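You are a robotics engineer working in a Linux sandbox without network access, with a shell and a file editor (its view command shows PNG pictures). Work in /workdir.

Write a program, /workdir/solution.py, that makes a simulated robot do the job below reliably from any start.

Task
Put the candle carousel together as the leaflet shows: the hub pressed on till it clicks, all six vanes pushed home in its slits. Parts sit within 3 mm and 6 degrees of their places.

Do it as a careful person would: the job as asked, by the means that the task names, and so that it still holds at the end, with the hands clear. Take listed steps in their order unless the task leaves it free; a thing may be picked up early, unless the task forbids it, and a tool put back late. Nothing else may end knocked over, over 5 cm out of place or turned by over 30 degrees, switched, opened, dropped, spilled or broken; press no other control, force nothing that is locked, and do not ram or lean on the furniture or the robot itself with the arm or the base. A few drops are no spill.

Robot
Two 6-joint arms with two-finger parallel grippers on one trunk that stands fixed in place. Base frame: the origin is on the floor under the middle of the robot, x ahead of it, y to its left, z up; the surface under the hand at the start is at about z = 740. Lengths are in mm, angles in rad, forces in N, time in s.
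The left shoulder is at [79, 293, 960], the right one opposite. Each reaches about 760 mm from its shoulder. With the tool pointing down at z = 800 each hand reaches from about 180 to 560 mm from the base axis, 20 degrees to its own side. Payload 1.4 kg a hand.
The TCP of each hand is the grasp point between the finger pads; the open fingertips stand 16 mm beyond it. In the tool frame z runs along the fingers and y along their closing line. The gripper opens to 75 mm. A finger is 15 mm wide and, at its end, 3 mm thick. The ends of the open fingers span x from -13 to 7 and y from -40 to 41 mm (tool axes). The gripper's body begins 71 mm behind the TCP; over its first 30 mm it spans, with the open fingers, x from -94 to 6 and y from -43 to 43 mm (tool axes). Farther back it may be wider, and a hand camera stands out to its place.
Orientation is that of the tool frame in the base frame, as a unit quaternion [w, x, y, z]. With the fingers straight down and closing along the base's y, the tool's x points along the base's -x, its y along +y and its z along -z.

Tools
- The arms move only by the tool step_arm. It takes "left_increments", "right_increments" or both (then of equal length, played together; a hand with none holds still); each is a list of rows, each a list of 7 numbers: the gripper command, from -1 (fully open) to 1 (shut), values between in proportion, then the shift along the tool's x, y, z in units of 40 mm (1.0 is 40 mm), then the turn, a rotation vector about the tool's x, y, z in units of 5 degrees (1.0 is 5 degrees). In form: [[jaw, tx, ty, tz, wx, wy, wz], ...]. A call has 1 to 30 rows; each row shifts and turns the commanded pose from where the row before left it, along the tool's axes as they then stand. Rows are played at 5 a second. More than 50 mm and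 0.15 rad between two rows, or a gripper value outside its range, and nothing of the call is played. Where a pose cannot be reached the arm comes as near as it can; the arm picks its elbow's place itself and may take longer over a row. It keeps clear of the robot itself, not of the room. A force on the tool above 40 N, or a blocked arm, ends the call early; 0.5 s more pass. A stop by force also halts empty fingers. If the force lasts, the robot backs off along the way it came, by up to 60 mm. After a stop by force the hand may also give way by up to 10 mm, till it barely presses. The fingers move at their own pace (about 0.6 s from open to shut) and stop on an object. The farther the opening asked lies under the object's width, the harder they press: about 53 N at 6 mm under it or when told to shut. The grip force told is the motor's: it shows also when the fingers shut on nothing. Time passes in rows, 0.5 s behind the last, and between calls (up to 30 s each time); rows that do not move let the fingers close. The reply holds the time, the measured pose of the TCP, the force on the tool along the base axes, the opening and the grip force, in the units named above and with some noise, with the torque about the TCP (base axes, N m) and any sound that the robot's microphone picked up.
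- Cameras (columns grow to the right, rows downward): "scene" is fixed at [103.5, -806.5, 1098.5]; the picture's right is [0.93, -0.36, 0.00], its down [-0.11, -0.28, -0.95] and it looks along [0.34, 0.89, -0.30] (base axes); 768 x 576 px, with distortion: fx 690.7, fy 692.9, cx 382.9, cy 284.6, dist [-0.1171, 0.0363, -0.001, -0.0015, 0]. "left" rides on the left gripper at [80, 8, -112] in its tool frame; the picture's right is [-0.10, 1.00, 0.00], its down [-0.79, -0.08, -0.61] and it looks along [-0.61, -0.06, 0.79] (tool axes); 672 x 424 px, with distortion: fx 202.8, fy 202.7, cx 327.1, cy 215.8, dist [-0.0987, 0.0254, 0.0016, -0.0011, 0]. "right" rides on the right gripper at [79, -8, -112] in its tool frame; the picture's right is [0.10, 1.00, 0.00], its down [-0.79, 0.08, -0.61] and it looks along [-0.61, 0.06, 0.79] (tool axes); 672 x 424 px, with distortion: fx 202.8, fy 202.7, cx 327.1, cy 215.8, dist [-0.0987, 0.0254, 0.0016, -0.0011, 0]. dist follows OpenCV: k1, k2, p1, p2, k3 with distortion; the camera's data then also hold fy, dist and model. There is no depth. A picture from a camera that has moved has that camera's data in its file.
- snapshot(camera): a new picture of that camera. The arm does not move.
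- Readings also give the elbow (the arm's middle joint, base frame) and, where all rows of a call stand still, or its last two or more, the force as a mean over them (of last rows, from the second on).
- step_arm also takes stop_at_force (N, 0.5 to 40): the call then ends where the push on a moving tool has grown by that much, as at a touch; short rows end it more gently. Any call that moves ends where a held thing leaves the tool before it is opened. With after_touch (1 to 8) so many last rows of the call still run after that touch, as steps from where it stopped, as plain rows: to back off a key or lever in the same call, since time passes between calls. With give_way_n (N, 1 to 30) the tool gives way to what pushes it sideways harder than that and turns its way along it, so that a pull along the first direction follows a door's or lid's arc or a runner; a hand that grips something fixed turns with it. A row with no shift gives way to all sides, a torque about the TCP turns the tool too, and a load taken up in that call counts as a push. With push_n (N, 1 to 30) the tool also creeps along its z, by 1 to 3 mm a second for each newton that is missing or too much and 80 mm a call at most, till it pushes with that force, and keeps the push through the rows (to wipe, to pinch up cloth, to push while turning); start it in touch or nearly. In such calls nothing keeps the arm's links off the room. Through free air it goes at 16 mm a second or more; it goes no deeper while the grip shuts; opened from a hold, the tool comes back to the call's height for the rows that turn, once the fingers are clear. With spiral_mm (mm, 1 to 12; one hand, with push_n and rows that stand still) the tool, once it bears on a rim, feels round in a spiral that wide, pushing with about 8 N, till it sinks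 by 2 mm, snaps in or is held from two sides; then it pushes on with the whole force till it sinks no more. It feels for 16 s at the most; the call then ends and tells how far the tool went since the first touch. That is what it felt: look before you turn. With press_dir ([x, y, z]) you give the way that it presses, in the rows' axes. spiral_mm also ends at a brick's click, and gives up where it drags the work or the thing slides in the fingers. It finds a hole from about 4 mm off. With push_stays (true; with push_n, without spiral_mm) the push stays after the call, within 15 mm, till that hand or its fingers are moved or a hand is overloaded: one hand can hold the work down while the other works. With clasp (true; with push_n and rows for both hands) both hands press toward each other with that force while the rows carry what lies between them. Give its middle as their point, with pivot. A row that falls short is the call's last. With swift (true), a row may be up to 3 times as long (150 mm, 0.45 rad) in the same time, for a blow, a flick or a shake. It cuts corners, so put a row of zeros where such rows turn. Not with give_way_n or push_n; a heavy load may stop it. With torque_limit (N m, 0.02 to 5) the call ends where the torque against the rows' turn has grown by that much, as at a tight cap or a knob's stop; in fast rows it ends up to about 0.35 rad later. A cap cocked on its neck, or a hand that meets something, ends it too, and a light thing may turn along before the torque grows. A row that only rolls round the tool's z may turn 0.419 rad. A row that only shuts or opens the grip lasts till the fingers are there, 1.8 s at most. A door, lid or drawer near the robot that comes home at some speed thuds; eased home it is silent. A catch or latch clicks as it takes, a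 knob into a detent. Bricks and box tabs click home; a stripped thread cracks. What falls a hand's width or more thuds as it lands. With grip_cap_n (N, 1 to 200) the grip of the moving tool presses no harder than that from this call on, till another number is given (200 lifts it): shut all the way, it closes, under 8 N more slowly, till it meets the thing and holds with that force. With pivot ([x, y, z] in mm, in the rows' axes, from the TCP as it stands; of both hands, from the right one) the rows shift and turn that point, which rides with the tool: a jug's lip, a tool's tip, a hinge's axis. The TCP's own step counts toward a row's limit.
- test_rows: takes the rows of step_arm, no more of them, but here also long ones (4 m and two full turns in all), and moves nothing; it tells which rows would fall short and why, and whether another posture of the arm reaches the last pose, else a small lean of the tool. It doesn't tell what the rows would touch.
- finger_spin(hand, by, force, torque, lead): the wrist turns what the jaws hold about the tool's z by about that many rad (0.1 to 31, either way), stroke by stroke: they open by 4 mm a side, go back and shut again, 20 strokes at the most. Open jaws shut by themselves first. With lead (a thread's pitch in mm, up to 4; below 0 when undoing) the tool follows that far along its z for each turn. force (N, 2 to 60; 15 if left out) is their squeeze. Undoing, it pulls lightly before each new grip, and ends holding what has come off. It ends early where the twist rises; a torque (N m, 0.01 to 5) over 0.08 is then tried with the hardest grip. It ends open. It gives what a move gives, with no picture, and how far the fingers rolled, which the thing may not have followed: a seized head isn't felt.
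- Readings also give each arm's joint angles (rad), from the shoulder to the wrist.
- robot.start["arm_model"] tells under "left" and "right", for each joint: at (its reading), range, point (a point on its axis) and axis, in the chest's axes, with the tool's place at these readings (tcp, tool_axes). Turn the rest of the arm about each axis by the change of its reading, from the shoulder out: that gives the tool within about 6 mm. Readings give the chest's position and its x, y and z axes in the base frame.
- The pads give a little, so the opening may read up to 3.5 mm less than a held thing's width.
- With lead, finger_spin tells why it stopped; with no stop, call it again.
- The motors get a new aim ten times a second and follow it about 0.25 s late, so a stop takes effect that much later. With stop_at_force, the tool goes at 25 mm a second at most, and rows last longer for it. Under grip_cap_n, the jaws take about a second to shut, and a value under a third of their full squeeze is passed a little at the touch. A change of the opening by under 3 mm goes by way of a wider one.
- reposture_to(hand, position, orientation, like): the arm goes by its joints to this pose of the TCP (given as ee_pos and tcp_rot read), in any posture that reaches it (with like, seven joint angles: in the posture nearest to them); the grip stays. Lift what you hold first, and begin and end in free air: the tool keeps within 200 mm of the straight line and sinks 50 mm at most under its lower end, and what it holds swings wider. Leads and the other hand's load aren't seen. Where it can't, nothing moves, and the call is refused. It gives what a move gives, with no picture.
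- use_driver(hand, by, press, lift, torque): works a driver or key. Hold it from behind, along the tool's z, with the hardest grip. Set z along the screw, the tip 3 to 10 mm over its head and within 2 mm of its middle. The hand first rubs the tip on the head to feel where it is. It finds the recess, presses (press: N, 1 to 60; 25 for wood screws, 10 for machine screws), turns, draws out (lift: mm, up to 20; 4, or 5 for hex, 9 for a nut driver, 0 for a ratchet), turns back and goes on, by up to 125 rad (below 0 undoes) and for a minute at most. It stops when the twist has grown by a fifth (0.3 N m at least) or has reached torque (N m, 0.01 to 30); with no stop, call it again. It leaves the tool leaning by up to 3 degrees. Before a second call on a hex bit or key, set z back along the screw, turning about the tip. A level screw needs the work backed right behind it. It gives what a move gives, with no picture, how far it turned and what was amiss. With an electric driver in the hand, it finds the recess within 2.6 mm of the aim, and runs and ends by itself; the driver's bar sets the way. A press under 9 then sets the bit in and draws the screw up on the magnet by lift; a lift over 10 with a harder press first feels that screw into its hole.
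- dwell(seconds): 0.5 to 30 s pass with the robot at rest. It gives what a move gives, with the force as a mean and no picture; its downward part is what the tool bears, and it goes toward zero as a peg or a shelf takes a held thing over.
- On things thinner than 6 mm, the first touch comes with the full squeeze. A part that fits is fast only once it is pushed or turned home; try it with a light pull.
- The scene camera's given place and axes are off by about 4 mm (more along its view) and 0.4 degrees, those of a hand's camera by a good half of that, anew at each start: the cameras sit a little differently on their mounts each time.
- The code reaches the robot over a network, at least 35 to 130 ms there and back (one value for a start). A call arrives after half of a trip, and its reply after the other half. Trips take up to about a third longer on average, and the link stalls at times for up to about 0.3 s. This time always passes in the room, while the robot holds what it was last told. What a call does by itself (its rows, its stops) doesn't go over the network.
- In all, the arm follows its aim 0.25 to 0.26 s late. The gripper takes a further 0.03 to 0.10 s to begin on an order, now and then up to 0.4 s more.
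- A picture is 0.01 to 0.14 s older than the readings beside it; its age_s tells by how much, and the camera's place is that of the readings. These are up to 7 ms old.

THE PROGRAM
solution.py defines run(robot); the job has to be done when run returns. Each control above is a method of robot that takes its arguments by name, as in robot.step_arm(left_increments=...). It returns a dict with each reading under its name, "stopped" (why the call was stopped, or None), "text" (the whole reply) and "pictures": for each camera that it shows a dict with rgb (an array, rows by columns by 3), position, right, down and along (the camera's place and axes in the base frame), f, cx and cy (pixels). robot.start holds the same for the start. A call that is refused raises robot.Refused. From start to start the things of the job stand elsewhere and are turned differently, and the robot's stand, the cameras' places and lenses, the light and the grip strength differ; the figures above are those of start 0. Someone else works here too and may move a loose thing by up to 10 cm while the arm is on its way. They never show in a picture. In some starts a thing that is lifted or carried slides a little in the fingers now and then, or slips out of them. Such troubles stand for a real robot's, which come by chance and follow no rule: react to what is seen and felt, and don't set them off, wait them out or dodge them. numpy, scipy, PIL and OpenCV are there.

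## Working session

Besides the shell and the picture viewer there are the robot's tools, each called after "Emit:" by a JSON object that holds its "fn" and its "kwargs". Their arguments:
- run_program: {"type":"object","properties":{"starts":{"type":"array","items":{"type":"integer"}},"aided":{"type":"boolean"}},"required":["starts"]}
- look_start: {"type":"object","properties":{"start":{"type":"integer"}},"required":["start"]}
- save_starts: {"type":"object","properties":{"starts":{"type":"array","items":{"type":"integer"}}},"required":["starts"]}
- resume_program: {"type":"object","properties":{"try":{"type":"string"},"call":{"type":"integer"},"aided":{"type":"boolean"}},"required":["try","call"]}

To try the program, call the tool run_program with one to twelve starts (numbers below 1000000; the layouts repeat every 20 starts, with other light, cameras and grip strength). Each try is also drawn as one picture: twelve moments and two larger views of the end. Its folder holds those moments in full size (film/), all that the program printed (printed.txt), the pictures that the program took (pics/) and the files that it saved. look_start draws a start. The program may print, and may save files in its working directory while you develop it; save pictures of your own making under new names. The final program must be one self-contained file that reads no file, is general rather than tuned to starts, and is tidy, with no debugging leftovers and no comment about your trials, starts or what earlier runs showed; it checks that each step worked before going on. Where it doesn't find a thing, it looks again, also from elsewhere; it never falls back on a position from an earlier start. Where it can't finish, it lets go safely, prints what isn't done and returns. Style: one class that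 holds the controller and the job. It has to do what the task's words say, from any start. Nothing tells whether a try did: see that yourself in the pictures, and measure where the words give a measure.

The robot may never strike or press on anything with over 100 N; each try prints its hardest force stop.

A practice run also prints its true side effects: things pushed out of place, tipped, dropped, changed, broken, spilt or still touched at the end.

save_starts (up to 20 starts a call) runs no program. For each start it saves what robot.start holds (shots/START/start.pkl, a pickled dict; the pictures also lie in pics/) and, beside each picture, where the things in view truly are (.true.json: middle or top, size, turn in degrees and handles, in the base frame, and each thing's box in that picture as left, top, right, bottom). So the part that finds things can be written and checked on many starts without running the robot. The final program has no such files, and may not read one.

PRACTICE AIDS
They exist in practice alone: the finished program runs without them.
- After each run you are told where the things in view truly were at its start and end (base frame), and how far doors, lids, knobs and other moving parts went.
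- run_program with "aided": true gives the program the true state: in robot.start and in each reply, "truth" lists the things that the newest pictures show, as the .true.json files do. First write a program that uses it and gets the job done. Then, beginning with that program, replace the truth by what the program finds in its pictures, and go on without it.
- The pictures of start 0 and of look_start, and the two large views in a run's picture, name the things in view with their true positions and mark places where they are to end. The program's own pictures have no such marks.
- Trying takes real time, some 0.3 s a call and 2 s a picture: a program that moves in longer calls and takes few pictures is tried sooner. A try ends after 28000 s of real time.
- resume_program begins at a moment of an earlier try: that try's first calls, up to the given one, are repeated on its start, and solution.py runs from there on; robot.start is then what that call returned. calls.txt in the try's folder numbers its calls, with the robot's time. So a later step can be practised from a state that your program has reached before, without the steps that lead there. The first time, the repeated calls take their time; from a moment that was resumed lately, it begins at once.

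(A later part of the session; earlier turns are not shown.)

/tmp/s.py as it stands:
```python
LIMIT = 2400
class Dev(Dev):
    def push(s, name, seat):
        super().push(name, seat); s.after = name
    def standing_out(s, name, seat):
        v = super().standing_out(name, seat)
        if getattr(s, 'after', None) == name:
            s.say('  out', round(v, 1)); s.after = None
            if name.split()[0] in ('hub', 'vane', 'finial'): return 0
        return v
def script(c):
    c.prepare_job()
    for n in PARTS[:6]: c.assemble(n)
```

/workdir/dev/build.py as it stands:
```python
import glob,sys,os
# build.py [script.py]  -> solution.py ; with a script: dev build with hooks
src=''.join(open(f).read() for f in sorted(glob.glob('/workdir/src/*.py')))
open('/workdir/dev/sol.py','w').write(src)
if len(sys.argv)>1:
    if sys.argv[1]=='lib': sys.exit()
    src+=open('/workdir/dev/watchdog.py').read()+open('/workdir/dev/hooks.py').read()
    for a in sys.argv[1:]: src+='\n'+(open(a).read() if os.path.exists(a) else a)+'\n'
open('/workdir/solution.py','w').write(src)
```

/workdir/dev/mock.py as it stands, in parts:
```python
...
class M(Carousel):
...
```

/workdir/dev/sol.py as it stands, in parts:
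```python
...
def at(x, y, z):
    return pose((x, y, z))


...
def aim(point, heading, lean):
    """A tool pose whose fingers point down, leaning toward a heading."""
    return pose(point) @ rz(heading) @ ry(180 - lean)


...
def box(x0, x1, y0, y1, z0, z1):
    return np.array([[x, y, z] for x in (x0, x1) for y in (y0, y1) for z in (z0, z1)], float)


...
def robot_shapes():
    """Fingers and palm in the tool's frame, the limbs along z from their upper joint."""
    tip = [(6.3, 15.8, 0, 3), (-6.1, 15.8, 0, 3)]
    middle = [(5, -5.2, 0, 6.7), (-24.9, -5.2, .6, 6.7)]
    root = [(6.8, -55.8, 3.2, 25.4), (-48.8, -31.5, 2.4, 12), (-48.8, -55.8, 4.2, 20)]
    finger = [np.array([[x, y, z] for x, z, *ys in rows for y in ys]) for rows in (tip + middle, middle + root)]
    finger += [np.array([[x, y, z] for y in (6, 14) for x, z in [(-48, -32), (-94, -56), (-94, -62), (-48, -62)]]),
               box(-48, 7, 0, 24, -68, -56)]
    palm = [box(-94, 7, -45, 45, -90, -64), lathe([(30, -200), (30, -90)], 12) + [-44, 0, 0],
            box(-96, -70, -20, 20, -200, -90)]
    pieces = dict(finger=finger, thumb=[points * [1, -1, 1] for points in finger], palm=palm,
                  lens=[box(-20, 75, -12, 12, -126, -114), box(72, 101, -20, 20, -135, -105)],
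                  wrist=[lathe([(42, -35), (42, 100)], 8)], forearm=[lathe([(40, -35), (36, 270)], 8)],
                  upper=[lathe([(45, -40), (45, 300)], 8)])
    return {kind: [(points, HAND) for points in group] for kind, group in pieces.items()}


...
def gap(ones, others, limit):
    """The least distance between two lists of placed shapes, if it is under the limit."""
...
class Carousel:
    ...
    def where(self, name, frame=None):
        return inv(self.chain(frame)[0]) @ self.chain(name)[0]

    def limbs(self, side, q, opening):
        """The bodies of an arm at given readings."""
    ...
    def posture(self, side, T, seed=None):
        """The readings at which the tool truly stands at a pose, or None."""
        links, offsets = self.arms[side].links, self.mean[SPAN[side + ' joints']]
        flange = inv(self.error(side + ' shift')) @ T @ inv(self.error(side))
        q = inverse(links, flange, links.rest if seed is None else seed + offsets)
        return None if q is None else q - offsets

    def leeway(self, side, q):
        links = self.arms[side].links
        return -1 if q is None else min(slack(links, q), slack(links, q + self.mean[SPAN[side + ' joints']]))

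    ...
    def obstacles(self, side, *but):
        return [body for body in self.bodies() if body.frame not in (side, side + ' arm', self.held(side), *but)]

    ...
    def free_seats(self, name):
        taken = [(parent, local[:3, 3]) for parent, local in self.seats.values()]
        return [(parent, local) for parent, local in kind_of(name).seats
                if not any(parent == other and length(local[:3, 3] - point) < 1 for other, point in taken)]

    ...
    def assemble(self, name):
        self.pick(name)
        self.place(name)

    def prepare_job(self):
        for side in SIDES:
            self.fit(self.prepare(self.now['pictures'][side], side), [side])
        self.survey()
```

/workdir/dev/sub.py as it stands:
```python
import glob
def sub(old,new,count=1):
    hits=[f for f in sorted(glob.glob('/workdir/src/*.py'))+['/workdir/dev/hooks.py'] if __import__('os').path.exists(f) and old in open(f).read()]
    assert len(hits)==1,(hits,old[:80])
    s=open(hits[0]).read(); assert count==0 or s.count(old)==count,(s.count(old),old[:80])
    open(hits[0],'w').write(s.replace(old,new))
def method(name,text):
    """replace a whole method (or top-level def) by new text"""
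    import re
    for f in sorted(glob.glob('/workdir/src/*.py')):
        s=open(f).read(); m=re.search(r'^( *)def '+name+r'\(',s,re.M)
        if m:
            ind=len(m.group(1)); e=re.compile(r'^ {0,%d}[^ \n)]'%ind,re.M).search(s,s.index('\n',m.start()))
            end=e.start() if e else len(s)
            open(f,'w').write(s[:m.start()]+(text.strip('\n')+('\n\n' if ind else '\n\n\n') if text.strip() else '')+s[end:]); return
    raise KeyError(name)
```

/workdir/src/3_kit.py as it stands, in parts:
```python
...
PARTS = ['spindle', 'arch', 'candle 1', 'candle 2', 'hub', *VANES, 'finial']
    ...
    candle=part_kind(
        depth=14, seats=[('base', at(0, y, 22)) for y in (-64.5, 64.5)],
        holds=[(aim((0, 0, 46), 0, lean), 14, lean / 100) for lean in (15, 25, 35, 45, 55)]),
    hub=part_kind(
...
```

```bash
cd /workdir; cat > /tmp/d3.py <<'E'
import sys; sys.path.insert(0,'/workdir/dev')
from mock import *
for i in (1,18):
    m=M(i); m.prepare_job()
    for n in PARTS[:3]: m.assemble(n)
    (p,l),=m.free_seats('candle 2'); home=m.where(p)@l; print(home[:3,3])
    obs=m.obstacles('left','candle 2','right','right arm')
    for z,d in ((46,0),(50,8)):
      for lean in (25,35,45,55,65):
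        row=[]
        for h in range(-130,-60,5):
            T=aim(home[:3,3]+[0,0,z],h,lean)@at(0,0,-d); q=m.posture('left',T); q2=m.posture('left',at(0,0,36)@T,q) if q is not None else None; lw=min(m.leeway('left',q),m.leeway('left',q2))
            if lw>0:
                r=min((gap([b],[o],25),n,o.frame[:2]) for x in (q,q2) for b,n in zip(m.limbs('left',x,26)[:-1],'ftplwa') for o in obs)
                if r[0]>0: row.append(f'{h}:{lw:.2f}/{r[0]:.0f}{r[1]}{r[2]}')
        print(' ',z,lean,' '.join(row))
E
python3 /tmp/d3.py
```

```text
[527.  13. 762.]
  46 25 -90:0.03/2par
  46 35 -100:0.11/7par -95:0.28/2par
  46 45 -105:0.06/9par -100:0.32/5par -95:0.49/0par
  46 55 -105:0.18/9par -100:0.46/5par
  46 65 -105:0.23/9par -100:0.42/5par
  50 25 -85:0.13/1par
  50 35 -100:0.06/7par -95:0.26/3par
  50 45 -100:0.30/6par -95:0.48/1par
  50 55 -105:0.13/9par -100:0.43/5par
  50 65 -105:0.18/10par -100:0.42/5par
[535.  53. 762.]
  46 25 -95:0.12/10par -90:0.23/8par -85:0.31/5par -80:0.37/3par -75:0.43/0par
  46 35 -100:0.21/9par -95:0.36/10par -90:0.47/7par -85:0.57/3par
  46 45 -105:0.08/9par -100:0.34/10par -95:0.51/10par -90:0.64/6par -85:0.75/1par
  46 55 -105:0.11/11par -100:0.42/11par -95:0.60/10par -90:0.63/6par -85:0.67/1par
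  46 65 
  50 25 -95:0.07/10par -90:0.20/8par -85:0.29/5par -80:0.36/3par -75:0.42/1par
  50 35 -100:0.17/10par -95:0.33/10par -90:0.46/7par -85:0.55/4par
  50 45 -105:0.00/11par -100:0.31/11par -95:0.49/10par -90:0.63/7par -85:0.75/2par
  50 55 -105:0.03/13par -100:0.39/12par -95:0.60/10par -90:0.62/6par -85:0.66/1par
  50 65 -100:0.40/6lbl -95:0.42/6lbl -90:0.45/3lhu
```

```bash
cd /workdir; python3 - <<'E'
import sys; sys.path.insert(0,'/workdir/dev')
from sub import *
sub("        depth=14, seats=[('base', at(0, y, 22))","        turns=72, depth=14, seats=[('base', at(0, y, 22))")
sub("14, lean / 100) for lean in (15, 25, 35, 45, 55)","14, abs(lean - 40) / 100) for lean in (25, 35, 45, 55)")
sub("box(-94, 7, -45, 45, -90, -64)","box(-94, 7, -43, 43, -90, -66)")
E
python3 dev/build.py /tmp/s.py; export OMP_NUM_THREADS=1; (timeout 500 python3 dev/mock.py '[2,10,16,18]' 'PARTS[:6]' > v/o1.txt &  timeout 500 python3 dev/mock.py '[1,7,13,0]' 'PARTS[:6]' > v/o2.txt; wait); cat v/o1.txt v/o2.txt | sed 's/ r[-0-9]*\/[0-9]*d/ d/g;s/ l[-0-9]*\/[0-9]*d/ d/g'
```

```text
2 18s sim234 |sp l9/20 d230 l-34/20m1.0 |ar l-6/68 d194 l11/68m0.9 |ca l-11/55 d239 l-39/55m1.0 |ca l-26/55 d194 l-104/55m0.8 |hu l-6/15 d239 l11/15m0.9 |va r20/0 d194 r11/35m0.8
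10 18s sim240 |sp l-1/20 d235 l-35/20m1.0 |ar l-16/68 d194 l10/68m0.9 |ca l54/45 d239 l-30/45m1.0 |ca l29/55 d194 l-100/55m0.9 |hu l-16/20 d239 l10/20m0.9 |va r21/0 d194 r10/35m0.8
16 19s sim235 |sp l4/20 d230 l-35/20m1.0 |ar l-11/68 d194 l10/68m0.9 |ca l-6/55 d194 l-55/55m1.0 |ca l-1/45 d194 l-110/45m0.6 |hu l-11/15 d239 l10/15m0.9 |va r-18/0 d194 r10/35m0.8
18 16s sim233 |sp l-2/20 d235 l-37/20m1.0 |ar l-2/68 d194 l-7/68m0.3 |ca l-47/45 d239 l-32/45m1.0 |ca l-2/45 d194 l-97/45m0.4 |hu l-2/20 d230 l-37/20m0.6 |va r27/0 d238 r23/35m0.8
1 18s sim242 |sp l13/20 d235 l-33/20m1.0 |ar l-77/30 d194 l-108/30m0.5 |ca l78/45 d239 l-38/45m1.0 |ca l-62/55 d194 l-103/55m0.1 |hu l-47/20 d230 l-33/20m0.8 |va r17/0 d194 r27/35m0.8
7 15s sim229 |sp l-1/20 d194 l-25/20m1.0 |ar l-76/30 d194 l-100/30m0.6 |ca l-36/45 d239 l-35/45m1.0 |ca l-31/45 d194 l-100/45m0.4 |hu l14/15 d239 l-10/15m1.0 |va r-3/0 d238 r-10/35m0.8
13 19s sim238 |sp l-2/20 d230 l-32/20m1.0 |ar l-2/68 d194 l13/68m0.6 |ca l-27/55 d194 l-42/55m1.0 |ca l-12/45 d239 l-107/45m0.6 |hu l-2/15 d230 l-32/15m0.6 |va r55/10 d194 r-15/36m1.0
0 18s sim246 |sp l7/20 d235 l-36/20m1.0 |ar l82/30 d195 l-96/30m0.6 |ca l62/45 d239 l-41/45m1.0 |ca l-63/55 d195 l-111/55m0.8 |hu l-8/15 d230 l-51/15m0.6 |va r-6/0 d194 r9/35m0.8
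```

Emit:
{"fn": "run_program", "kwargs": {"starts": [0,1,13,18], "aided": true}}

```text
start 0: the program ran to its end; ended at 692 s after 513 calls; force stops 0; side effects: none; picture: runs/007_start0/film.png
truly, at the start (base frame, mm): carousel base middle [414.0, 26.0, 758.0], turned -96.0 degrees; tree spindle middle [408.0, 312.0, 834.0], turned -98.0 degrees; carousel arch middle [482.0, 261.0, 824.0], turned -98.0 degrees; finial middle [296.0, 232.0, 773.0], turned -98.0 degrees; small candle middle [312.0, 346.0, 780.0], turned -98.0 degrees; small candle middle [304.0, 289.0, 780.0], turned -98.0 degrees; carousel vane middle [355.0, -182.0, 762.0], turned -99.0 degrees; carousel vane middle [332.0, -288.0, 762.0], turned -102.0 degrees; carousel vane middle [417.0, -194.0, 762.0], turned -101.0 degrees; carousel vane middle [398.0, -301.0, 762.0], turned -98.0 degrees; carousel vane middle [478.0, -206.0, 762.0], turned -103.0 degrees; carousel vane middle [460.0, -313.0, 762.0], turned -100.0 degrees; slotted hub middle [381.0, 225.0, 774.0], turned -98.0 degrees; carousel parts block middle [388.0, 274.0, 751.0], turned -98.0 degrees; vane rest middle [406.0, -250.0, 750.0], turned -101.0 degrees; candle carousel leaflet middle [724.0, -43.0, 873.0], turned -98.0 degrees
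truly, at the end (base frame, mm): carousel base middle [414.0, 26.0, 758.0], turned -96.0 degrees; tree spindle middle [414.0, 25.0, 835.0], turned -137.0 degrees; carousel arch middle [414.0, 26.0, 824.0], turned 83.0 degrees; finial middle [296.0, 232.0, 773.0], turned -98.0 degrees; small candle middle [350.0, 33.0, 794.0], turned 159.0 degrees; small candle middle [477.0, 18.0, 794.0], turned -146.0 degrees; carousel vane middle [424.0, -27.0, 920.0], turned -79.0 degrees; carousel vane middle [332.0, -288.0, 762.0], turned -102.0 degrees; carousel vane middle [417.0, -194.0, 762.0], turned -101.0 degrees; carousel vane middle [398.0, -301.0, 762.0], turned -98.0 degrees; carousel vane middle [478.0, -206.0, 762.0], turned -103.0 degrees; carousel vane middle [460.0, -313.0, 762.0], turned -100.0 degrees; slotted hub middle [413.0, 25.0, 923.0], turned -137.0 degrees; carousel parts block middle [388.0, 274.0, 751.0], turned -98.0 degrees; vane rest middle [406.0, -250.0, 750.0], turned -101.0 degrees; candle carousel leaflet middle [724.0, -43.0, 873.0], turned -98.0 degrees
calls 513 sim 691.4 real 1310

start 1: the program ran to its end; ended at 407 s after 331 calls; force stops 0; side effects: cc candle0 is still touched; picture: runs/007_start1/film.png
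truly, at the start (base frame, mm): carousel base middle [466.0, 33.0, 758.0], turned -108.0 degrees; tree spindle middle [393.0, 345.0, 834.0], turned -77.0 degrees; carousel arch middle [480.0, 324.0, 824.0], turned -77.0 degrees; finial middle [317.0, 231.0, 773.0], turned -77.0 degrees; small candle middle [291.0, 343.0, 780.0], turned -77.0 degrees; small candle middle [304.0, 287.0, 780.0], turned -77.0 degrees; carousel vane middle [385.0, -170.0, 762.0], turned -111.0 degrees; carousel vane middle [341.0, -269.0, 762.0], turned -114.0 degrees; carousel vane middle [442.0, -194.0, 762.0], turned -113.0 degrees; carousel vane middle [403.0, -294.0, 762.0], turned -110.0 degrees; carousel vane middle [500.0, -218.0, 762.0], turned -115.0 degrees; carousel vane middle [461.0, -318.0, 762.0], turned -112.0 degrees; slotted hub middle [398.0, 254.0, 774.0], turned -77.0 degrees; vane rest middle [421.0, -246.0, 750.0], turned -113.0 degrees; carousel parts block middle [387.0, 303.0, 751.0], turned -77.0 degrees
truly, at the end (base frame, mm): carousel base middle [467.0, 32.0, 758.0], turned -108.0 degrees; tree spindle middle [467.0, 32.0, 835.0], turned -122.0 degrees; carousel arch middle [466.0, 32.0, 824.0], turned -108.0 degrees; finial middle [317.0, 231.0, 773.0], turned -77.0 degrees; small candle middle [404.0, 51.0, 811.0], turned 170.0 degrees; small candle middle [304.0, 287.0, 780.0], turned -77.0 degrees; carousel vane middle [385.0, -170.0, 762.0], turned -111.0 degrees; carousel vane middle [341.0, -269.0, 762.0], turned -114.0 degrees; carousel vane middle [442.0, -194.0, 762.0], turned -113.0 degrees; carousel vane middle [403.0, -294.0, 762.0], turned -110.0 degrees; carousel vane middle [500.0, -218.0, 762.0], turned -115.0 degrees; carousel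 vane middle [461.0, -318.0, 762.0], turned -112.0 degrees; slotted hub middle [398.0, 254.0, 774.0], turned -77.0 degrees; vane rest middle [421.0, -246.0, 750.0], turned -113.0 degrees; carousel parts block middle [387.0, 303.0, 751.0], turned -77.0 degrees; candle carousel leaflet middle [753.0, -4.0, 873.0], turned -78.0 degrees
TROUBLE the candle 1 does not go in
calls 331 sim 406.7 real 776

start 13: the program ran to its end; ended at 630 s after 463 calls; force stops 0; side effects: none; picture: runs/007_start13/film.png
truly, at the start (base frame, mm): carousel base middle [432.0, 20.0, 758.0], turned -77.0 degrees; tree spindle middle [502.0, 273.0, 834.0], turned -92.0 degrees; carousel arch middle [581.0, 231.0, 824.0], turned -92.0 degrees; finial middle [399.0, 182.0, 773.0], turned -92.0 degrees; small candle middle [403.0, 296.0, 780.0], turned -92.0 degrees; small candle middle [401.0, 239.0, 780.0], turned -92.0 degrees; carousel vane middle [475.0, -169.0, 762.0], turned -123.0 degrees; carousel vane middle [412.0, -257.0, 762.0], turned -126.0 degrees; carousel vane middle [527.0, -205.0, 762.0], turned -125.0 degrees; carousel vane middle [467.0, -295.0, 762.0], turned -122.0 degrees; carousel vane middle [578.0, -241.0, 762.0], turned -127.0 degrees; carousel vane middle [519.0, -331.0, 762.0], turned -124.0 degrees; slotted hub middle [484.0, 184.0, 774.0], turned -92.0 degrees; carousel parts block middle [486.0, 234.0, 751.0], turned -92.0 degrees; vane rest middle [495.0, -252.0, 750.0], turned -125.0 degrees
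truly, at the end (base frame, mm): carousel base middle [432.0, 20.0, 758.0], turned -77.0 degrees; tree spindle middle [432.0, 20.0, 835.0], turned -119.0 degrees; carousel arch middle [432.0, 21.0, 824.0], turned -78.0 degrees; finial middle [399.0, 182.0, 773.0], turned -92.0 degrees; small candle middle [370.0, 6.0, 794.0], turned -88.0 degrees; small candle middle [494.0, 35.0, 794.0], turned 157.0 degrees; carousel vane middle [458.0, -26.0, 919.0], turned -61.0 degrees; carousel vane middle [412.0, -257.0, 762.0], turned -126.0 degrees; carousel vane middle [527.0, -205.0, 762.0], turned -125.0 degrees; carousel vane middle [467.0, -295.0, 762.0], turned -122.0 degrees; carousel vane middle [578.0, -241.0, 762.0], turned -127.0 degrees; carousel vane middle [519.0, -331.0, 762.0], turned -124.0 degrees; slotted hub middle [432.0, 20.0, 923.0], turned -179.0 degrees; candle carousel leaflet middle [738.0, 140.0, 873.0], turned -90.0 degrees; vane rest middle [495.0, -252.0, 750.0], turned -125.0 degrees; carousel parts block middle [485.0, 235.0, 751.0], turned -92.0 degrees
calls 463 sim 628.9 real 1174

start 18: the program ran to its end; ended at 170 s after 135 calls; force stops 0; side effects: cc spindle is still touched; picture: runs/007_start18/film.png
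truly, at the start (base frame, mm): carousel base middle [471.0, 61.0, 758.0], turned -97.0 degrees; tree spindle middle [502.0, 315.0, 834.0], turned -92.0 degrees; carousel arch middle [581.0, 272.0, 824.0], turned -92.0 degrees; finial middle [399.0, 223.0, 773.0], turned -92.0 degrees; small candle middle [403.0, 338.0, 780.0], turned -92.0 degrees; small candle middle [401.0, 281.0, 780.0], turned -92.0 degrees; carousel vane middle [353.0, -177.0, 762.0], turned -81.0 degrees; carousel vane middle [364.0, -285.0, 762.0], turned -84.0 degrees; carousel vane middle [415.0, -170.0, 762.0], turned -83.0 degrees; carousel vane middle [431.0, -277.0, 762.0], turned -80.0 degrees; carousel vane middle [477.0, -162.0, 762.0], turned -85.0 degrees; carousel vane middle [493.0, -269.0, 762.0], turned -82.0 degrees; slotted hub middle [484.0, 225.0, 774.0], turned -92.0 degrees; carousel parts block middle [486.0, 275.0, 751.0], turned -92.0 degrees; vane rest middle [422.0, -226.0, 750.0], turned -83.0 degrees
truly, at the end (base frame, mm): carousel base middle [471.0, 61.0, 758.0], turned -97.0 degrees; tree spindle middle [473.0, 66.0, 856.0], turned -116.0 degrees; carousel arch middle [581.0, 272.0, 824.0], turned -92.0 degrees; finial middle [399.0, 223.0, 773.0], turned -92.0 degrees; small candle middle [403.0, 338.0, 780.0], turned -92.0 degrees; small candle middle [401.0, 281.0, 780.0], turned -92.0 degrees; carousel vane middle [353.0, -177.0, 762.0], turned -81.0 degrees; carousel vane middle [364.0, -285.0, 762.0], turned -84.0 degrees; carousel vane middle [415.0, -170.0, 762.0], turned -83.0 degrees; carousel vane middle [431.0, -277.0, 762.0], turned -80.0 degrees; carousel vane middle [477.0, -162.0, 762.0], turned -85.0 degrees; carousel vane middle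 [493.0, -269.0, 762.0], turned -82.0 degrees; slotted hub middle [484.0, 225.0, 774.0], turned -92.0 degrees; vane rest middle [422.0, -226.0, 750.0], turned -83.0 degrees; carousel parts block middle [486.0, 275.0, 751.0], turned -92.0 degrees; candle carousel leaflet middle [766.0, 90.0, 873.0], turned -92.0 degrees
TROUBLE the spindle does not go in
calls 135 sim 170.4 real 329
```

```bash
cd /workdir; awk '/pick hub/{f=1} f' runs/007_start0/log.txt | cut -c1-900 | sed -E 's/ (bl|re|fi|ca[12]|va[2-6]):[0-9]+\/[0-9]+//g'
```

```text
[333 t468] ===== pick hub real 867
[334 t474]   travel right [ 271.2 -341.7 1027.5] head -1 lean 15 leeway 0.24
[336 t483]   travel left [363.6 229.5 828. ] head -8 lean 14 leeway 0.92
[337 t483]   look l ar:185/87 ba:148/86 hu:119/87 sp:175/84  | ca2 [-0.6 64.4 53.3] true[ 1.9 -0.9  0.7] tilt0
[339 t486]   steer 2 [-1.2  0.9  0.3] 0.2deg
[340 t486]   look l ar:198/88 ba:131/82 hu:133/88 sp:180/84  | ca2 [-0.6 64.4 53.3] true[ 1.9 -1.   0.7] tilt0
[345 t493]   steer 5 [ 0.4 -0.2 -0.1] 0.2deg
[346 t493]   look l ar:201/88 ba:126/77 hu:150/87 sp:168/84  | ca2 [ 0.1 64.2 53.3] true[ 1.3 -0.7  0.7] tilt0
[351 t499]   look l ar:205/87 ba:153/85 hu:144/86 sp:180/87  | hu [-194.9  -54.8   62.5] true[0.4 2.2 0.5] tilt0
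[351 t499] ===== place hub real 913
[355 t509]   travel left [414.1  30.2 966.6] head -51 lean 16 leeway 0.31
[356 t509]   look l ar:188/81 ba:200/89 hu:142/87 sp:123/86 va1:24/91  | hu [ -1.5   0.9 216.8] true[ 0.5 -1.   0.2] tilt1
[357 t516]   travel right [282.7 -23.8 996.2] head 90 lean 65 leeway 0.60
[358 t516]   look r ar:75/83 hu:67/85 sp:32/85  | hu [ -1.7   0.7 217.3] true[ 0.7 -0.8 -0.3] tilt1
[362 t522]   steer 4 [ 0.7  1.1 -0.4] 0.7deg
[363 t522]   look l ar:184/82 ba:192/90 hu:141/86 sp:138/88 va1:26/91  | hu [ -2.1  -0.4 203.3] true[ 1.2 -0.7 -0.3] tilt0
[364 t522]   look r ar:79/87 hu:61/88 sp:31/83  | hu [ -2.   -0.2 203.5] true[ 1.1 -0.9 -0.5] tilt0
[369 t529]   steer 5 [ 0.4 -0.1 -0.2] 0.1deg
[370 t529]   look l ar:180/84 ba:198/89 hu:142/86 sp:146/85 va1:26/91  | hu [ -1.7   0.1 197.5] true[ 0.7 -0.3  0.5] tilt1
[371 t529]   look r ar:76/82 hu:62/86 sp:30/86  | hu [ -1.7   0.1 197.8] true[ 0.7 -0.2  0.2] tilt1
[376 t535]   steer 5 [-0.7 -0.1 -1.3] 0.2deg
[376 t535] ===== push hub real 996
[401 t561]   push 14.8/0.7@0(5) 12.2/1.1@0(6) 9.3/0.9@0(5) 7.6/0.7@0(4) 5.7/0.7@0(4) 4.5/1.2@0(5) 4.2/1.2@0(7) 4.0/1.7@2(8) 3.8/1.5@4(6) 3.5/1.8@6(9) 3.2/1.6@8(11) 2.7/1.9@10(14) 2.3/2.2@13(13) 1.7/2.4@16(19) 1.0/3.0@20(21) -0.2/3.9@20(23) 0.9/2.7@20(23) -1.4/3.8@24(25) -1.4/3.7@24(25) -4.9/4.5@31(25) -4.1/4.1@29(25) -6.6/4.7@36(30) -6.2/3.8@34(28) -1.5/0.9@17(25) 2.1/3.0@0(13)
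[402 t561]   look l ar:194/84 ba:182/90 hu:143/88 sp:165/86 va1:23/92  | hu [  0.9   1.9 180.6] true[-0.1 -0.8  2.4] tilt0
[403 t561]   look r ar:74/33 hu:63/49 sp:17/30 LOST ar | hu [  0.9   2.  181.1] true[ 0.  -0.9  1.9] tilt0
[403 t561]   out 2.7
[406 t566]   look l ar:158/83 ba:191/89 hu:126/90 sp:138/85 va1:18/91  | hu [  0.7   1.6 181.1] true[ 0.3 -1.5  1.9] tilt0
[407 t566]   look r ar:82/81 hu:98/74 sp:18/83  | hu [ -0.1   1.  182.5] true[ 1.1 -0.9  0.5] tilt0
[407 t566] ===== pick vane 1 real 1082
[411 t576]   travel left [ 269.4  337.9 1029.8] head -0 lean 16 leeway 0.21
[412 t580]   travel right [ 350.5 -194.3  820.2] head 71 lean 1 leeway 0.79
[413 t580]   look r ar:12/51 ba:58/87 va1:63/92  | hu [ -0.1   1.  182.5] true[ 1.1 -0.9  0.5] tilt0
[415 t584]   steer 2 [-0.4 -0.2 -0.7] 0.3deg
[416 t584]   look r ba:26/62 va1:66/91  | hu [ -0.1   1.  182.5] true[ 1.1 -0.9  0.5] tilt0
[418 t587]   steer 2 [-0.3  0.4 -0.1] 0.3deg
[419 t587]   look r va1:65/88  | hu [ -0.1   1.  182.5] true[ 1.1 -0.8  0.5] tilt0
[423 t592]   steer 4 [ 0.1 -0.4 -0.3] 0.2deg
[428 t598]   look r ba:27/73 va1:78/88  | va1 [212.2 -36.5  51. ] true[ 0.9 -1.4 -0. ] tilt0
[428 t598] ===== place vane 1 real 1123
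[429 t603]   travel right [423.6 -75.3 932.6] head 6 lean 36 leeway 0.95
[430 t603]   look r ar:44/88 ba:112/90 hu:52/76 sp:50/88 va1:87/92  | va1 [ 81.1  21.5 182.8] true[ 2.2 -0.7  0.2] tilt35
[431 t609]   travel left [478.1 117.  968.9] head -16 lean 20 leeway 0.41
[432 t609]   look l ar:130/81 ba:111/85 hu:132/83 sp:115/88 va1:26/85  | va1 [ 81.6  21.2 183.1] true[ 1.7 -0.4 -0.1] tilt35
[433 t612]   steer 1 [1.1 0.2 0.8] 0.6deg
[434 t612]   look r ar:51/86 ba:123/89 hu:53/64 sp:74/89 va1:91/88  | va1 [ 71.4  22.8 184.2] true[ 1.7 -1.  -0.2] tilt35
[435 t612]   look l ar:134/81 ba:108/86 hu:129/84 sp:111/88 va1:24/90  | va1 [ 71.5  22.7 184.3] true[ 1.7 -1.  -0.3] tilt35
[440 t618]   steer 5 [0.1 0.7 0.2] 0.2deg
[441 t618]   look r ar:60/83 ba:141/89 hu:61/74 sp:75/90 va1:91/87  | va1 [ 63.6  18.6 183.7] true[ 1.8 -0.7  0.3] tilt34
[442 t618]   look l ar:132/81 ba:108/87 hu:130/83 sp:111/87 va1:21/86  | va1 [ 63.7  18.6 183.7] true[ 1.8 -0.7  0.3] tilt34
[445 t623]   steer 3 [-0.3 -0.1  0.2] 0.3deg
[445 t623] ===== push vane 1 real 1175
[507 t686]   push 15.9/0.7@0(4) 14.3/0.3@0(4) 12.3/0.4@0(5) 11.0/0.5@0(4) 9.1/0.5@0(4) 6.9/0.7@0(4) 4.7/1.0@0(5) 2.8/0.6@0(4) 1.0/0.2@0(5) -0.3/0.6@0(5) -0.9/0.2@0(2) -1.0/0.2@0(3) -4.7/1.5@2(4) -1.5/0.8@0(1) -4.3/1.5@2(2) -1.7/1.1@0(6) -5.1/2.0@2(4) -1.4/1.2@0(4) -4.9/1.7@2(4) -1.2/1.4@0(6) -4.4/1.3@2(2) -1.0/1.7@0(4) -5.9/1.5@2(1) -1.9/1.2@0(3) -5.3/1.5@2(5) -1.5/1.3@0(4) -5.1/1.4@2(2) -1.1/0.7@0(3) -5.2/1.2@2(5) -1.7/1.4@0(4) -5.7/1.8@2(4) -2.5/1.0@0(4) -5.6/1.3@2(2) -2.1/1.3@0(3) -6.1/1.8@2(5) -1.6/1.3@0(3) -4.9/1.1@2(2) -2.1/1.0@0(3) -5.6/1.3@2(4) -0.9/0.9@0(1) -4.4/1.4@2(4) -0.2/0.9@0(6) -4.2/1.0@2(4) -0.8/0.5@0(4) -4.4/0.9@2(2) -1.1/0.8@0(2) -4.9/0.9@2(1) -1.3/0.5@0(2) -4.5/0.8@2(1) -1.1/0.5@0(2) -5.0/1.3@2(0) 0.1/0.9@0(4) -3.9/1.7@2(5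) -1.1/1.1@0(3) -4.2/1.8@2(2) -0.7/0.6@0(4) -4.4/1.5@2(3) -1.3/1.2@0(1) -4.8/1.1@2(1) -1.0/1.3@0(3) -2.2/0.6@1(5) -0.7/0.5@0(2)
[508 t686]   look r ar:59/85 ba:163/89 hu:66/70 sp:95/86 va1:77/85  | va1 [ 47.9  15.4 181.4] true[ 0.1 -3.3  1.6] tilt34
[509 t686]   look l ar:126/69 ba:109/85 hu:134/25 sp:114/75 va1:15/59 LOST hu | va1 [ 48.6  15.  182. ] true[-0.6 -2.9  1. ] tilt34
[509 t686]   out 2.0
[512 t691]   look r ar:76/85 ba:138/89 hu:94/81 sp:89/85 va1:74/89  | va1 [ 49.7  15.9 181.4] true[ 2.  -0.4 -1.4] tilt35
[513 t691]   look l ar:136/81 ba:109/88 hu:133/73 sp:115/81 va1:22/93  | va1 [ 48.8  16.4 180.5] true[ 2.9 -1.  -0.5] tilt35
[513 t691] ===== end real 1310
```

```bash
cd /workdir; awk '/place spindle/{f=1} f' runs/007_start18/log.txt | cut -c1-400 | sed -E 's/ (bl|re|fi|ca[12]|va[1-6]):[0-9]+\/[0-9]+//g' | head -36; echo; awk '/pick candle 1/{f=1} f' runs/007_start1/log.txt | cut -c1-400 | sed -E 's/ (bl|re|fi|va[1-6]):[0-9]+\/[0-9]+//g' | head -40
```

```text
[23 t45] ===== place spindle real 80
[24 t50]   travel left [472.9  66.2 917.3] head -24 lean 21 leeway 0.62
[25 t50]   look l ar:138/89 ba:262/89 hu:57/87 sp:261/87  | sp [  2.4   2.6 134.9] true[ 0.3 -0.2  0.1] tilt1
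[26 t58]   travel right [493.6 -74.4 836.3] head 30 lean 65 leeway 0.75
[27 t58]   look r ar:53/74 ba:197/47 hu:48/82 sp:167/85  | sp [  2.4   2.6 135.1] true[-0.5 -1.4 -0.1] tilt1
[29 t61]   steer 2 [0.9 1.1 0.5] 0.3deg
[30 t61]   look l ar:102/93 ba:281/90 hu:51/87 sp:259/84  | sp [  0.4  -0.7 120.7] true[-0.3 -0.3  0.3] tilt1
[31 t61]   look r ar:54/73 ba:197/46 hu:40/79 sp:174/82 LOST ba | sp [  0.5  -0.5 120.8] true[-0.3 -0.5  0.2] tilt1
[36 t68]   steer 5 [ 0.4 -0.6 -0.6] 0.2deg
[37 t68]   look l ar:94/91 ba:294/32 hu:45/87 sp:268/86 LOST ba | sp [ -0.5  -0.1 112.5] true[ 4.6 -0.4 -0.5] tilt0
[38 t68]   look r ar:58/70 ba:196/44 hu:32/75 sp:175/82 LOST ba | sp [  4.3   0.4 112.5] true[-0.2 -0.9  0.5] tilt0
[43 t76]   steer 5 [-0.2 -1.5 -0. ] 0.3deg
[43 t76] ===== push spindle real 142
[50 t83]   push 15.2/0.5@0(5) 14.6/1.0@0(6) 14.1/0.8@2(5) 13.7/0.2@4(5) 13.3/1.5@6(7) 14.0/1.0@3(4) 15.3/1.7@0(5)
[51 t83]   look l ar:95/92 ba:301/31 hu:42/88 sp:265/85 LOST ba | sp [ -0.6  -1.1 111.5] true[ 4.8 -0.4 -0.5] tilt0
[52 t83]   look r ar:61/73 ba:186/63 hu:37/75 sp:171/84  | sp [ -0.9  -1.5 111.2] true[ 5.1 -0.  -0.2] tilt0
[52 t83]   out 16.2
[54 t85]   look r ar:59/73 ba:186/64 hu:36/79 sp:168/83  | sp [ -0.6  -0.7 117. ] true[ 5.8 -0.7  0. ] tilt0
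[56 t88]   steer 2 [ 0.6  1.  -0.1] 0.2deg
[57 t88]   look l ar:95/92 ba:288/28 hu:40/87 sp:262/85 LOST ba | sp [  1.1  -0.3 119.9] true[ 5.1 -1.   0.1] tilt0
[58 t88]   look r ar:51/72 ba:190/45 hu:38/79 sp:171/82 LOST ba | sp [  6.6   0.2 119.9] true[-0.4 -1.4  0.1] tilt0
[63 t95]   steer 5 [-0.6  0.3 -0.4] 0.1deg
[64 t95]   look l ar:99/92 ba:294/33 hu:46/87 sp:264/85 LOST ba | sp [  0.6   0.3 113.6] true[ 4.5 -0.7 -0.6] tilt0
[65 t95]   look r ar:64/72 ba:195/46 hu:30/77 sp:175/83 LOST ba | sp [  5.4   0.5 113.5] true[-0.3 -0.9 -0.5] tilt0
[70 t103]   steer 5 [0.1 0.4 0.1] 0.2deg
[70 t103] ===== push spindle real 198
[78 t111]   push 16.3/0.2@0(1) 15.7/0.3@0(1) 14.1/0.8@2(6) 13.9/1.0@2(8) 13.6/1.2@4(9) 13.4/1.6@6(9) 14.2/1.1@3(8) 14.6/0.6@0(6)
[79 t111]   look l ar:102/93 ba:308/32 hu:47/88 sp:270/85 LOST ba | sp [  0.8   0.2 110.4] true[ 4.4 -1.6 -0.4] tilt0
[80 t111]   look r ar:60/74 ba:187/66 hu:34/84 sp:175/84  | sp [  0.3  -0.3 110.2] true[ 4.9 -1.1 -0.2] tilt0
[80 t111]   out 15.2
[82 t114]   look r ar:63/70 ba:187/64 hu:33/85 sp:169/82  | sp [  0.3  -0.5 116.4] true[ 4.9 -0.9 -0.4] tilt0
[84 t116]   steer 2 [ 0.2  0.3 -0.6] 0.3deg
[85 t116]   look l ar:107/92 ba:285/30 hu:47/88 sp:267/85 LOST ba | sp [  0.2  -0.4 119.2] true[ 5.  -1.  -0.2] tilt0
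[86 t116]   look r ar:58/72 ba:200/44 hu:38/81 sp:174/82 LOST ba | sp [  5.5   0.  119.1] true[-0.3 -1.4 -0.1] tilt0
[91 t124]   steer 5 [ 1.5 -0.2  1.6] 0.3deg
[92 t124]   look l ar:87/92 ba:287/30 hu:34/89 sp:265/85 LOST ba | sp [ -0.5  -1.4 115.7] true[ 4.7 -0.1  0.3] tilt0

[151 t198] ===== pick candle 1 real 390
[152 t206]   travel right [ 271.9 -341.5 1029.2] head -0 lean 15 leeway 0.24
[154 t222]   travel left [281.1 308.6 831.8] head 78 lean 45 leeway 0.29
[155 t222]   look l ca1:44/79 ca2:53/63 hu:121/81  | ar [-0.1 -0.1 84.2] true[ 0.1  0.1 -0.2] tilt0
[156 t225]   steer 1 [-0.9 -0.1  1.4] 0.1deg
[157 t225]   look l ca1:54/72 ca2:68/63 hu:115/73  | ar [-0.1 -0.1 84.3] true[ 0.1  0.1 -0.3] tilt0
[159 t228]   steer 2 [-0.2 -0.3 -0.5] 0.2deg
[160 t228]   look l ca1:61/70 ca2:88/63 hu:78/78  | ar [-0.1 -0.1 84.3] true[ 0.1  0.1 -0.3] tilt0
[162 t230]   steer 2 [-0.2 -0.2 -0.4] 0.2deg
[167 t236]   look l ca1:68/79 ca2:69/67 hu:81/81  | ca1 [-243.3 -261.8   70.8] true[ 2.6 -0.4  0.2] tilt1
[167 t236] ===== place candle 1 real 434
[169 t246]   travel left [408.3  55.8 844.1] head -35 lean 45 leeway 0.83
[170 t246]   look l ar:273/90 ba:240/87 ca1:56/71 sp:148/88  | ca1 [ -5.5 -64.9  89.5] true[ 0.6 -0.8  0.5] tilt1
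[171 t253]   travel right [388.1 -87.3 851.7] head 15 lean 65 leeway 0.42
[172 t253]   look r ar:172/85 ba:155/56 ca1:31/87 hu:43/83 sp:151/88  | ca1 [ -5.8 -65.5  89.9] true[ 0.8 -0.2 -0.9] tilt1
[174 t257]   steer 2 [ 0.5  0.4 -0.1] 0.0deg
[175 t257]   look l ar:204/88 ba:249/84 ca1:66/71 sp:150/88  | ca1 [  0.2 -65.2  78.4] true[ 0.8  0.3 -0.4] tilt0
[176 t257]   look r ar:172/85 ba:152/56 ca1:31/89 hu:43/83 sp:149/87  | ca1 [  0.2 -65.3  78.6] true[ 0.9  0.5 -0.6] tilt0
[181 t263]   steer 5 [ 0.2  0.4 -0.7] 0.3deg
[182 t263]   look l ar:193/88 ba:227/85 ca1:68/72 sp:141/87  | ca1 [  1.4 -65.7  71.5] true[ 1.   0.3 -0.5] tilt1
[183 t263]   look r ar:166/87 ba:142/54 ca1:31/87 hu:43/81 sp:153/88  | ca1 [  1.3 -65.8  71.5] true[ 1.   0.3 -0.5] tilt1
[187 t268]   steer 4 [-0.4 -0.1 -0.1] 0.3deg
[187 t268] ===== push candle 1 real 491
[208 t288]   push 14.1/0.4@0(2) 12.5/0.4@0(4) 11.1/0.6@0(3) 9.6/0.5@0(3) 8.2/0.6@0(2) 6.6/0.6@0(2) 5.0/0.6@0(2) 3.2/0.6@0(1) 1.1/1.1@0(3) -0.2/1.2@0(4) -0.4/1.5@0(6) -0.8/1.2@2(9) -0.9/1.0@4(8) -1.7/0.7@6(13) -1.6/0.3@6(11) -2.1/0.2@8(15) -2.5/0.7@10(14) -3.2/1.3@12(14) -2.9/1.2@12(17) -2.1/1.1@6(17) -0.9/2.0@0(11)
[209 t288]   look l ar:165/88 ba:214/80 ca1:50/69 sp:121/87  | ca1 [  0.5 -63.6  56.2] true[ 1.2  0.1 -2.2] tilt1
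[210 t288]   look r ar:167/83 ba:132/53 ca1:15/75 hu:43/79 sp:147/85  | ca1 [  0.6 -63.4  56.2] true[ 1.1 -0.2 -2.2] tilt1
[210 t288]   out 2.2
[212 t292]   look r ar:166/85 ba:146/55 ca1:28/83 hu:43/80 sp:148/86  | ca1 [ -0.  -64.4  74.4] true[ 0.8  0.5 -2.4] tilt1
[214 t295]   steer 2 [ 1.  -0.4 -0.3] 0.3deg
[215 t295]   look l ar:197/89 ba:242/83 ca1:63/72 sp:146/87  | ca1 [  0.3 -64.2  77.6] true[ 1.4  0.6 -2.6] tilt1
[216 t295]   look r ar:164/83 ba:147/55 ca1:29/78 hu:43/81 sp:151/87  | ca1 [  0.4 -64.   77.4] true[ 1.3  0.4 -2.4] tilt1
[221 t301]   steer 5 [-0.3 -0.1 -0.3] 0.1deg
[222 t301]   look l ar:198/87 ba:221/85 ca1:63/69 sp:145/87  | ca1 [  0.4 -65.4  72.3] true[ 0.7  0.6 -2.3] tilt1
[223 t301]   look r ar:161/84 ba:146/55 ca1:29/78 hu:43/81 sp:151/86  | ca1 [  0.4 -65.3  72.3] true[ 0.6  0.5 -2.3] tilt1
[228 t307]   steer 5 [ 0.3 -0.6  0.1] 0.1deg
[228 t307] ===== push candle 1 real 571
[248 t326]   push 14.6/0.6@0(1) 13.3/0.3@0(1) 12.2/0.8@0(3) 10.9/0.7@0(1) 9.4/0.2@0(2) 7.7/1.0@0(3) 5.9/1.4@0(2) 4.2/0.9@0(2) 2.4/1.0@0(3) 1.3/1.3@0(4) 0.8/1.3@0(8) 0.4/0.9@2(10) 0.0/0.8@4(12) -0.3/0.3@6(13) -0.8/0.3@8(16) -1.1/0.9@10(14) -1.9/1.3@12(18) -2.1/1.2@12(18) -0.5/1.0@6(14) 0.6/2.3@0(17)
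[249 t326]   look l ar:172/88 ba:211/80 ca1:46/70 sp:117/87  | ca1 [  0.5 -63.5  57.2] true[-0.   0.6 -3.2] tilt1
[250 t326]   look r ar:167/81 ba:134/54 ca1:17/82 hu:41/81 sp:148/85  | ca1 [  0.6 -63.2  57.3] true[-0.1  0.3 -3.3] tilt1
[250 t326]   out 3.3
```

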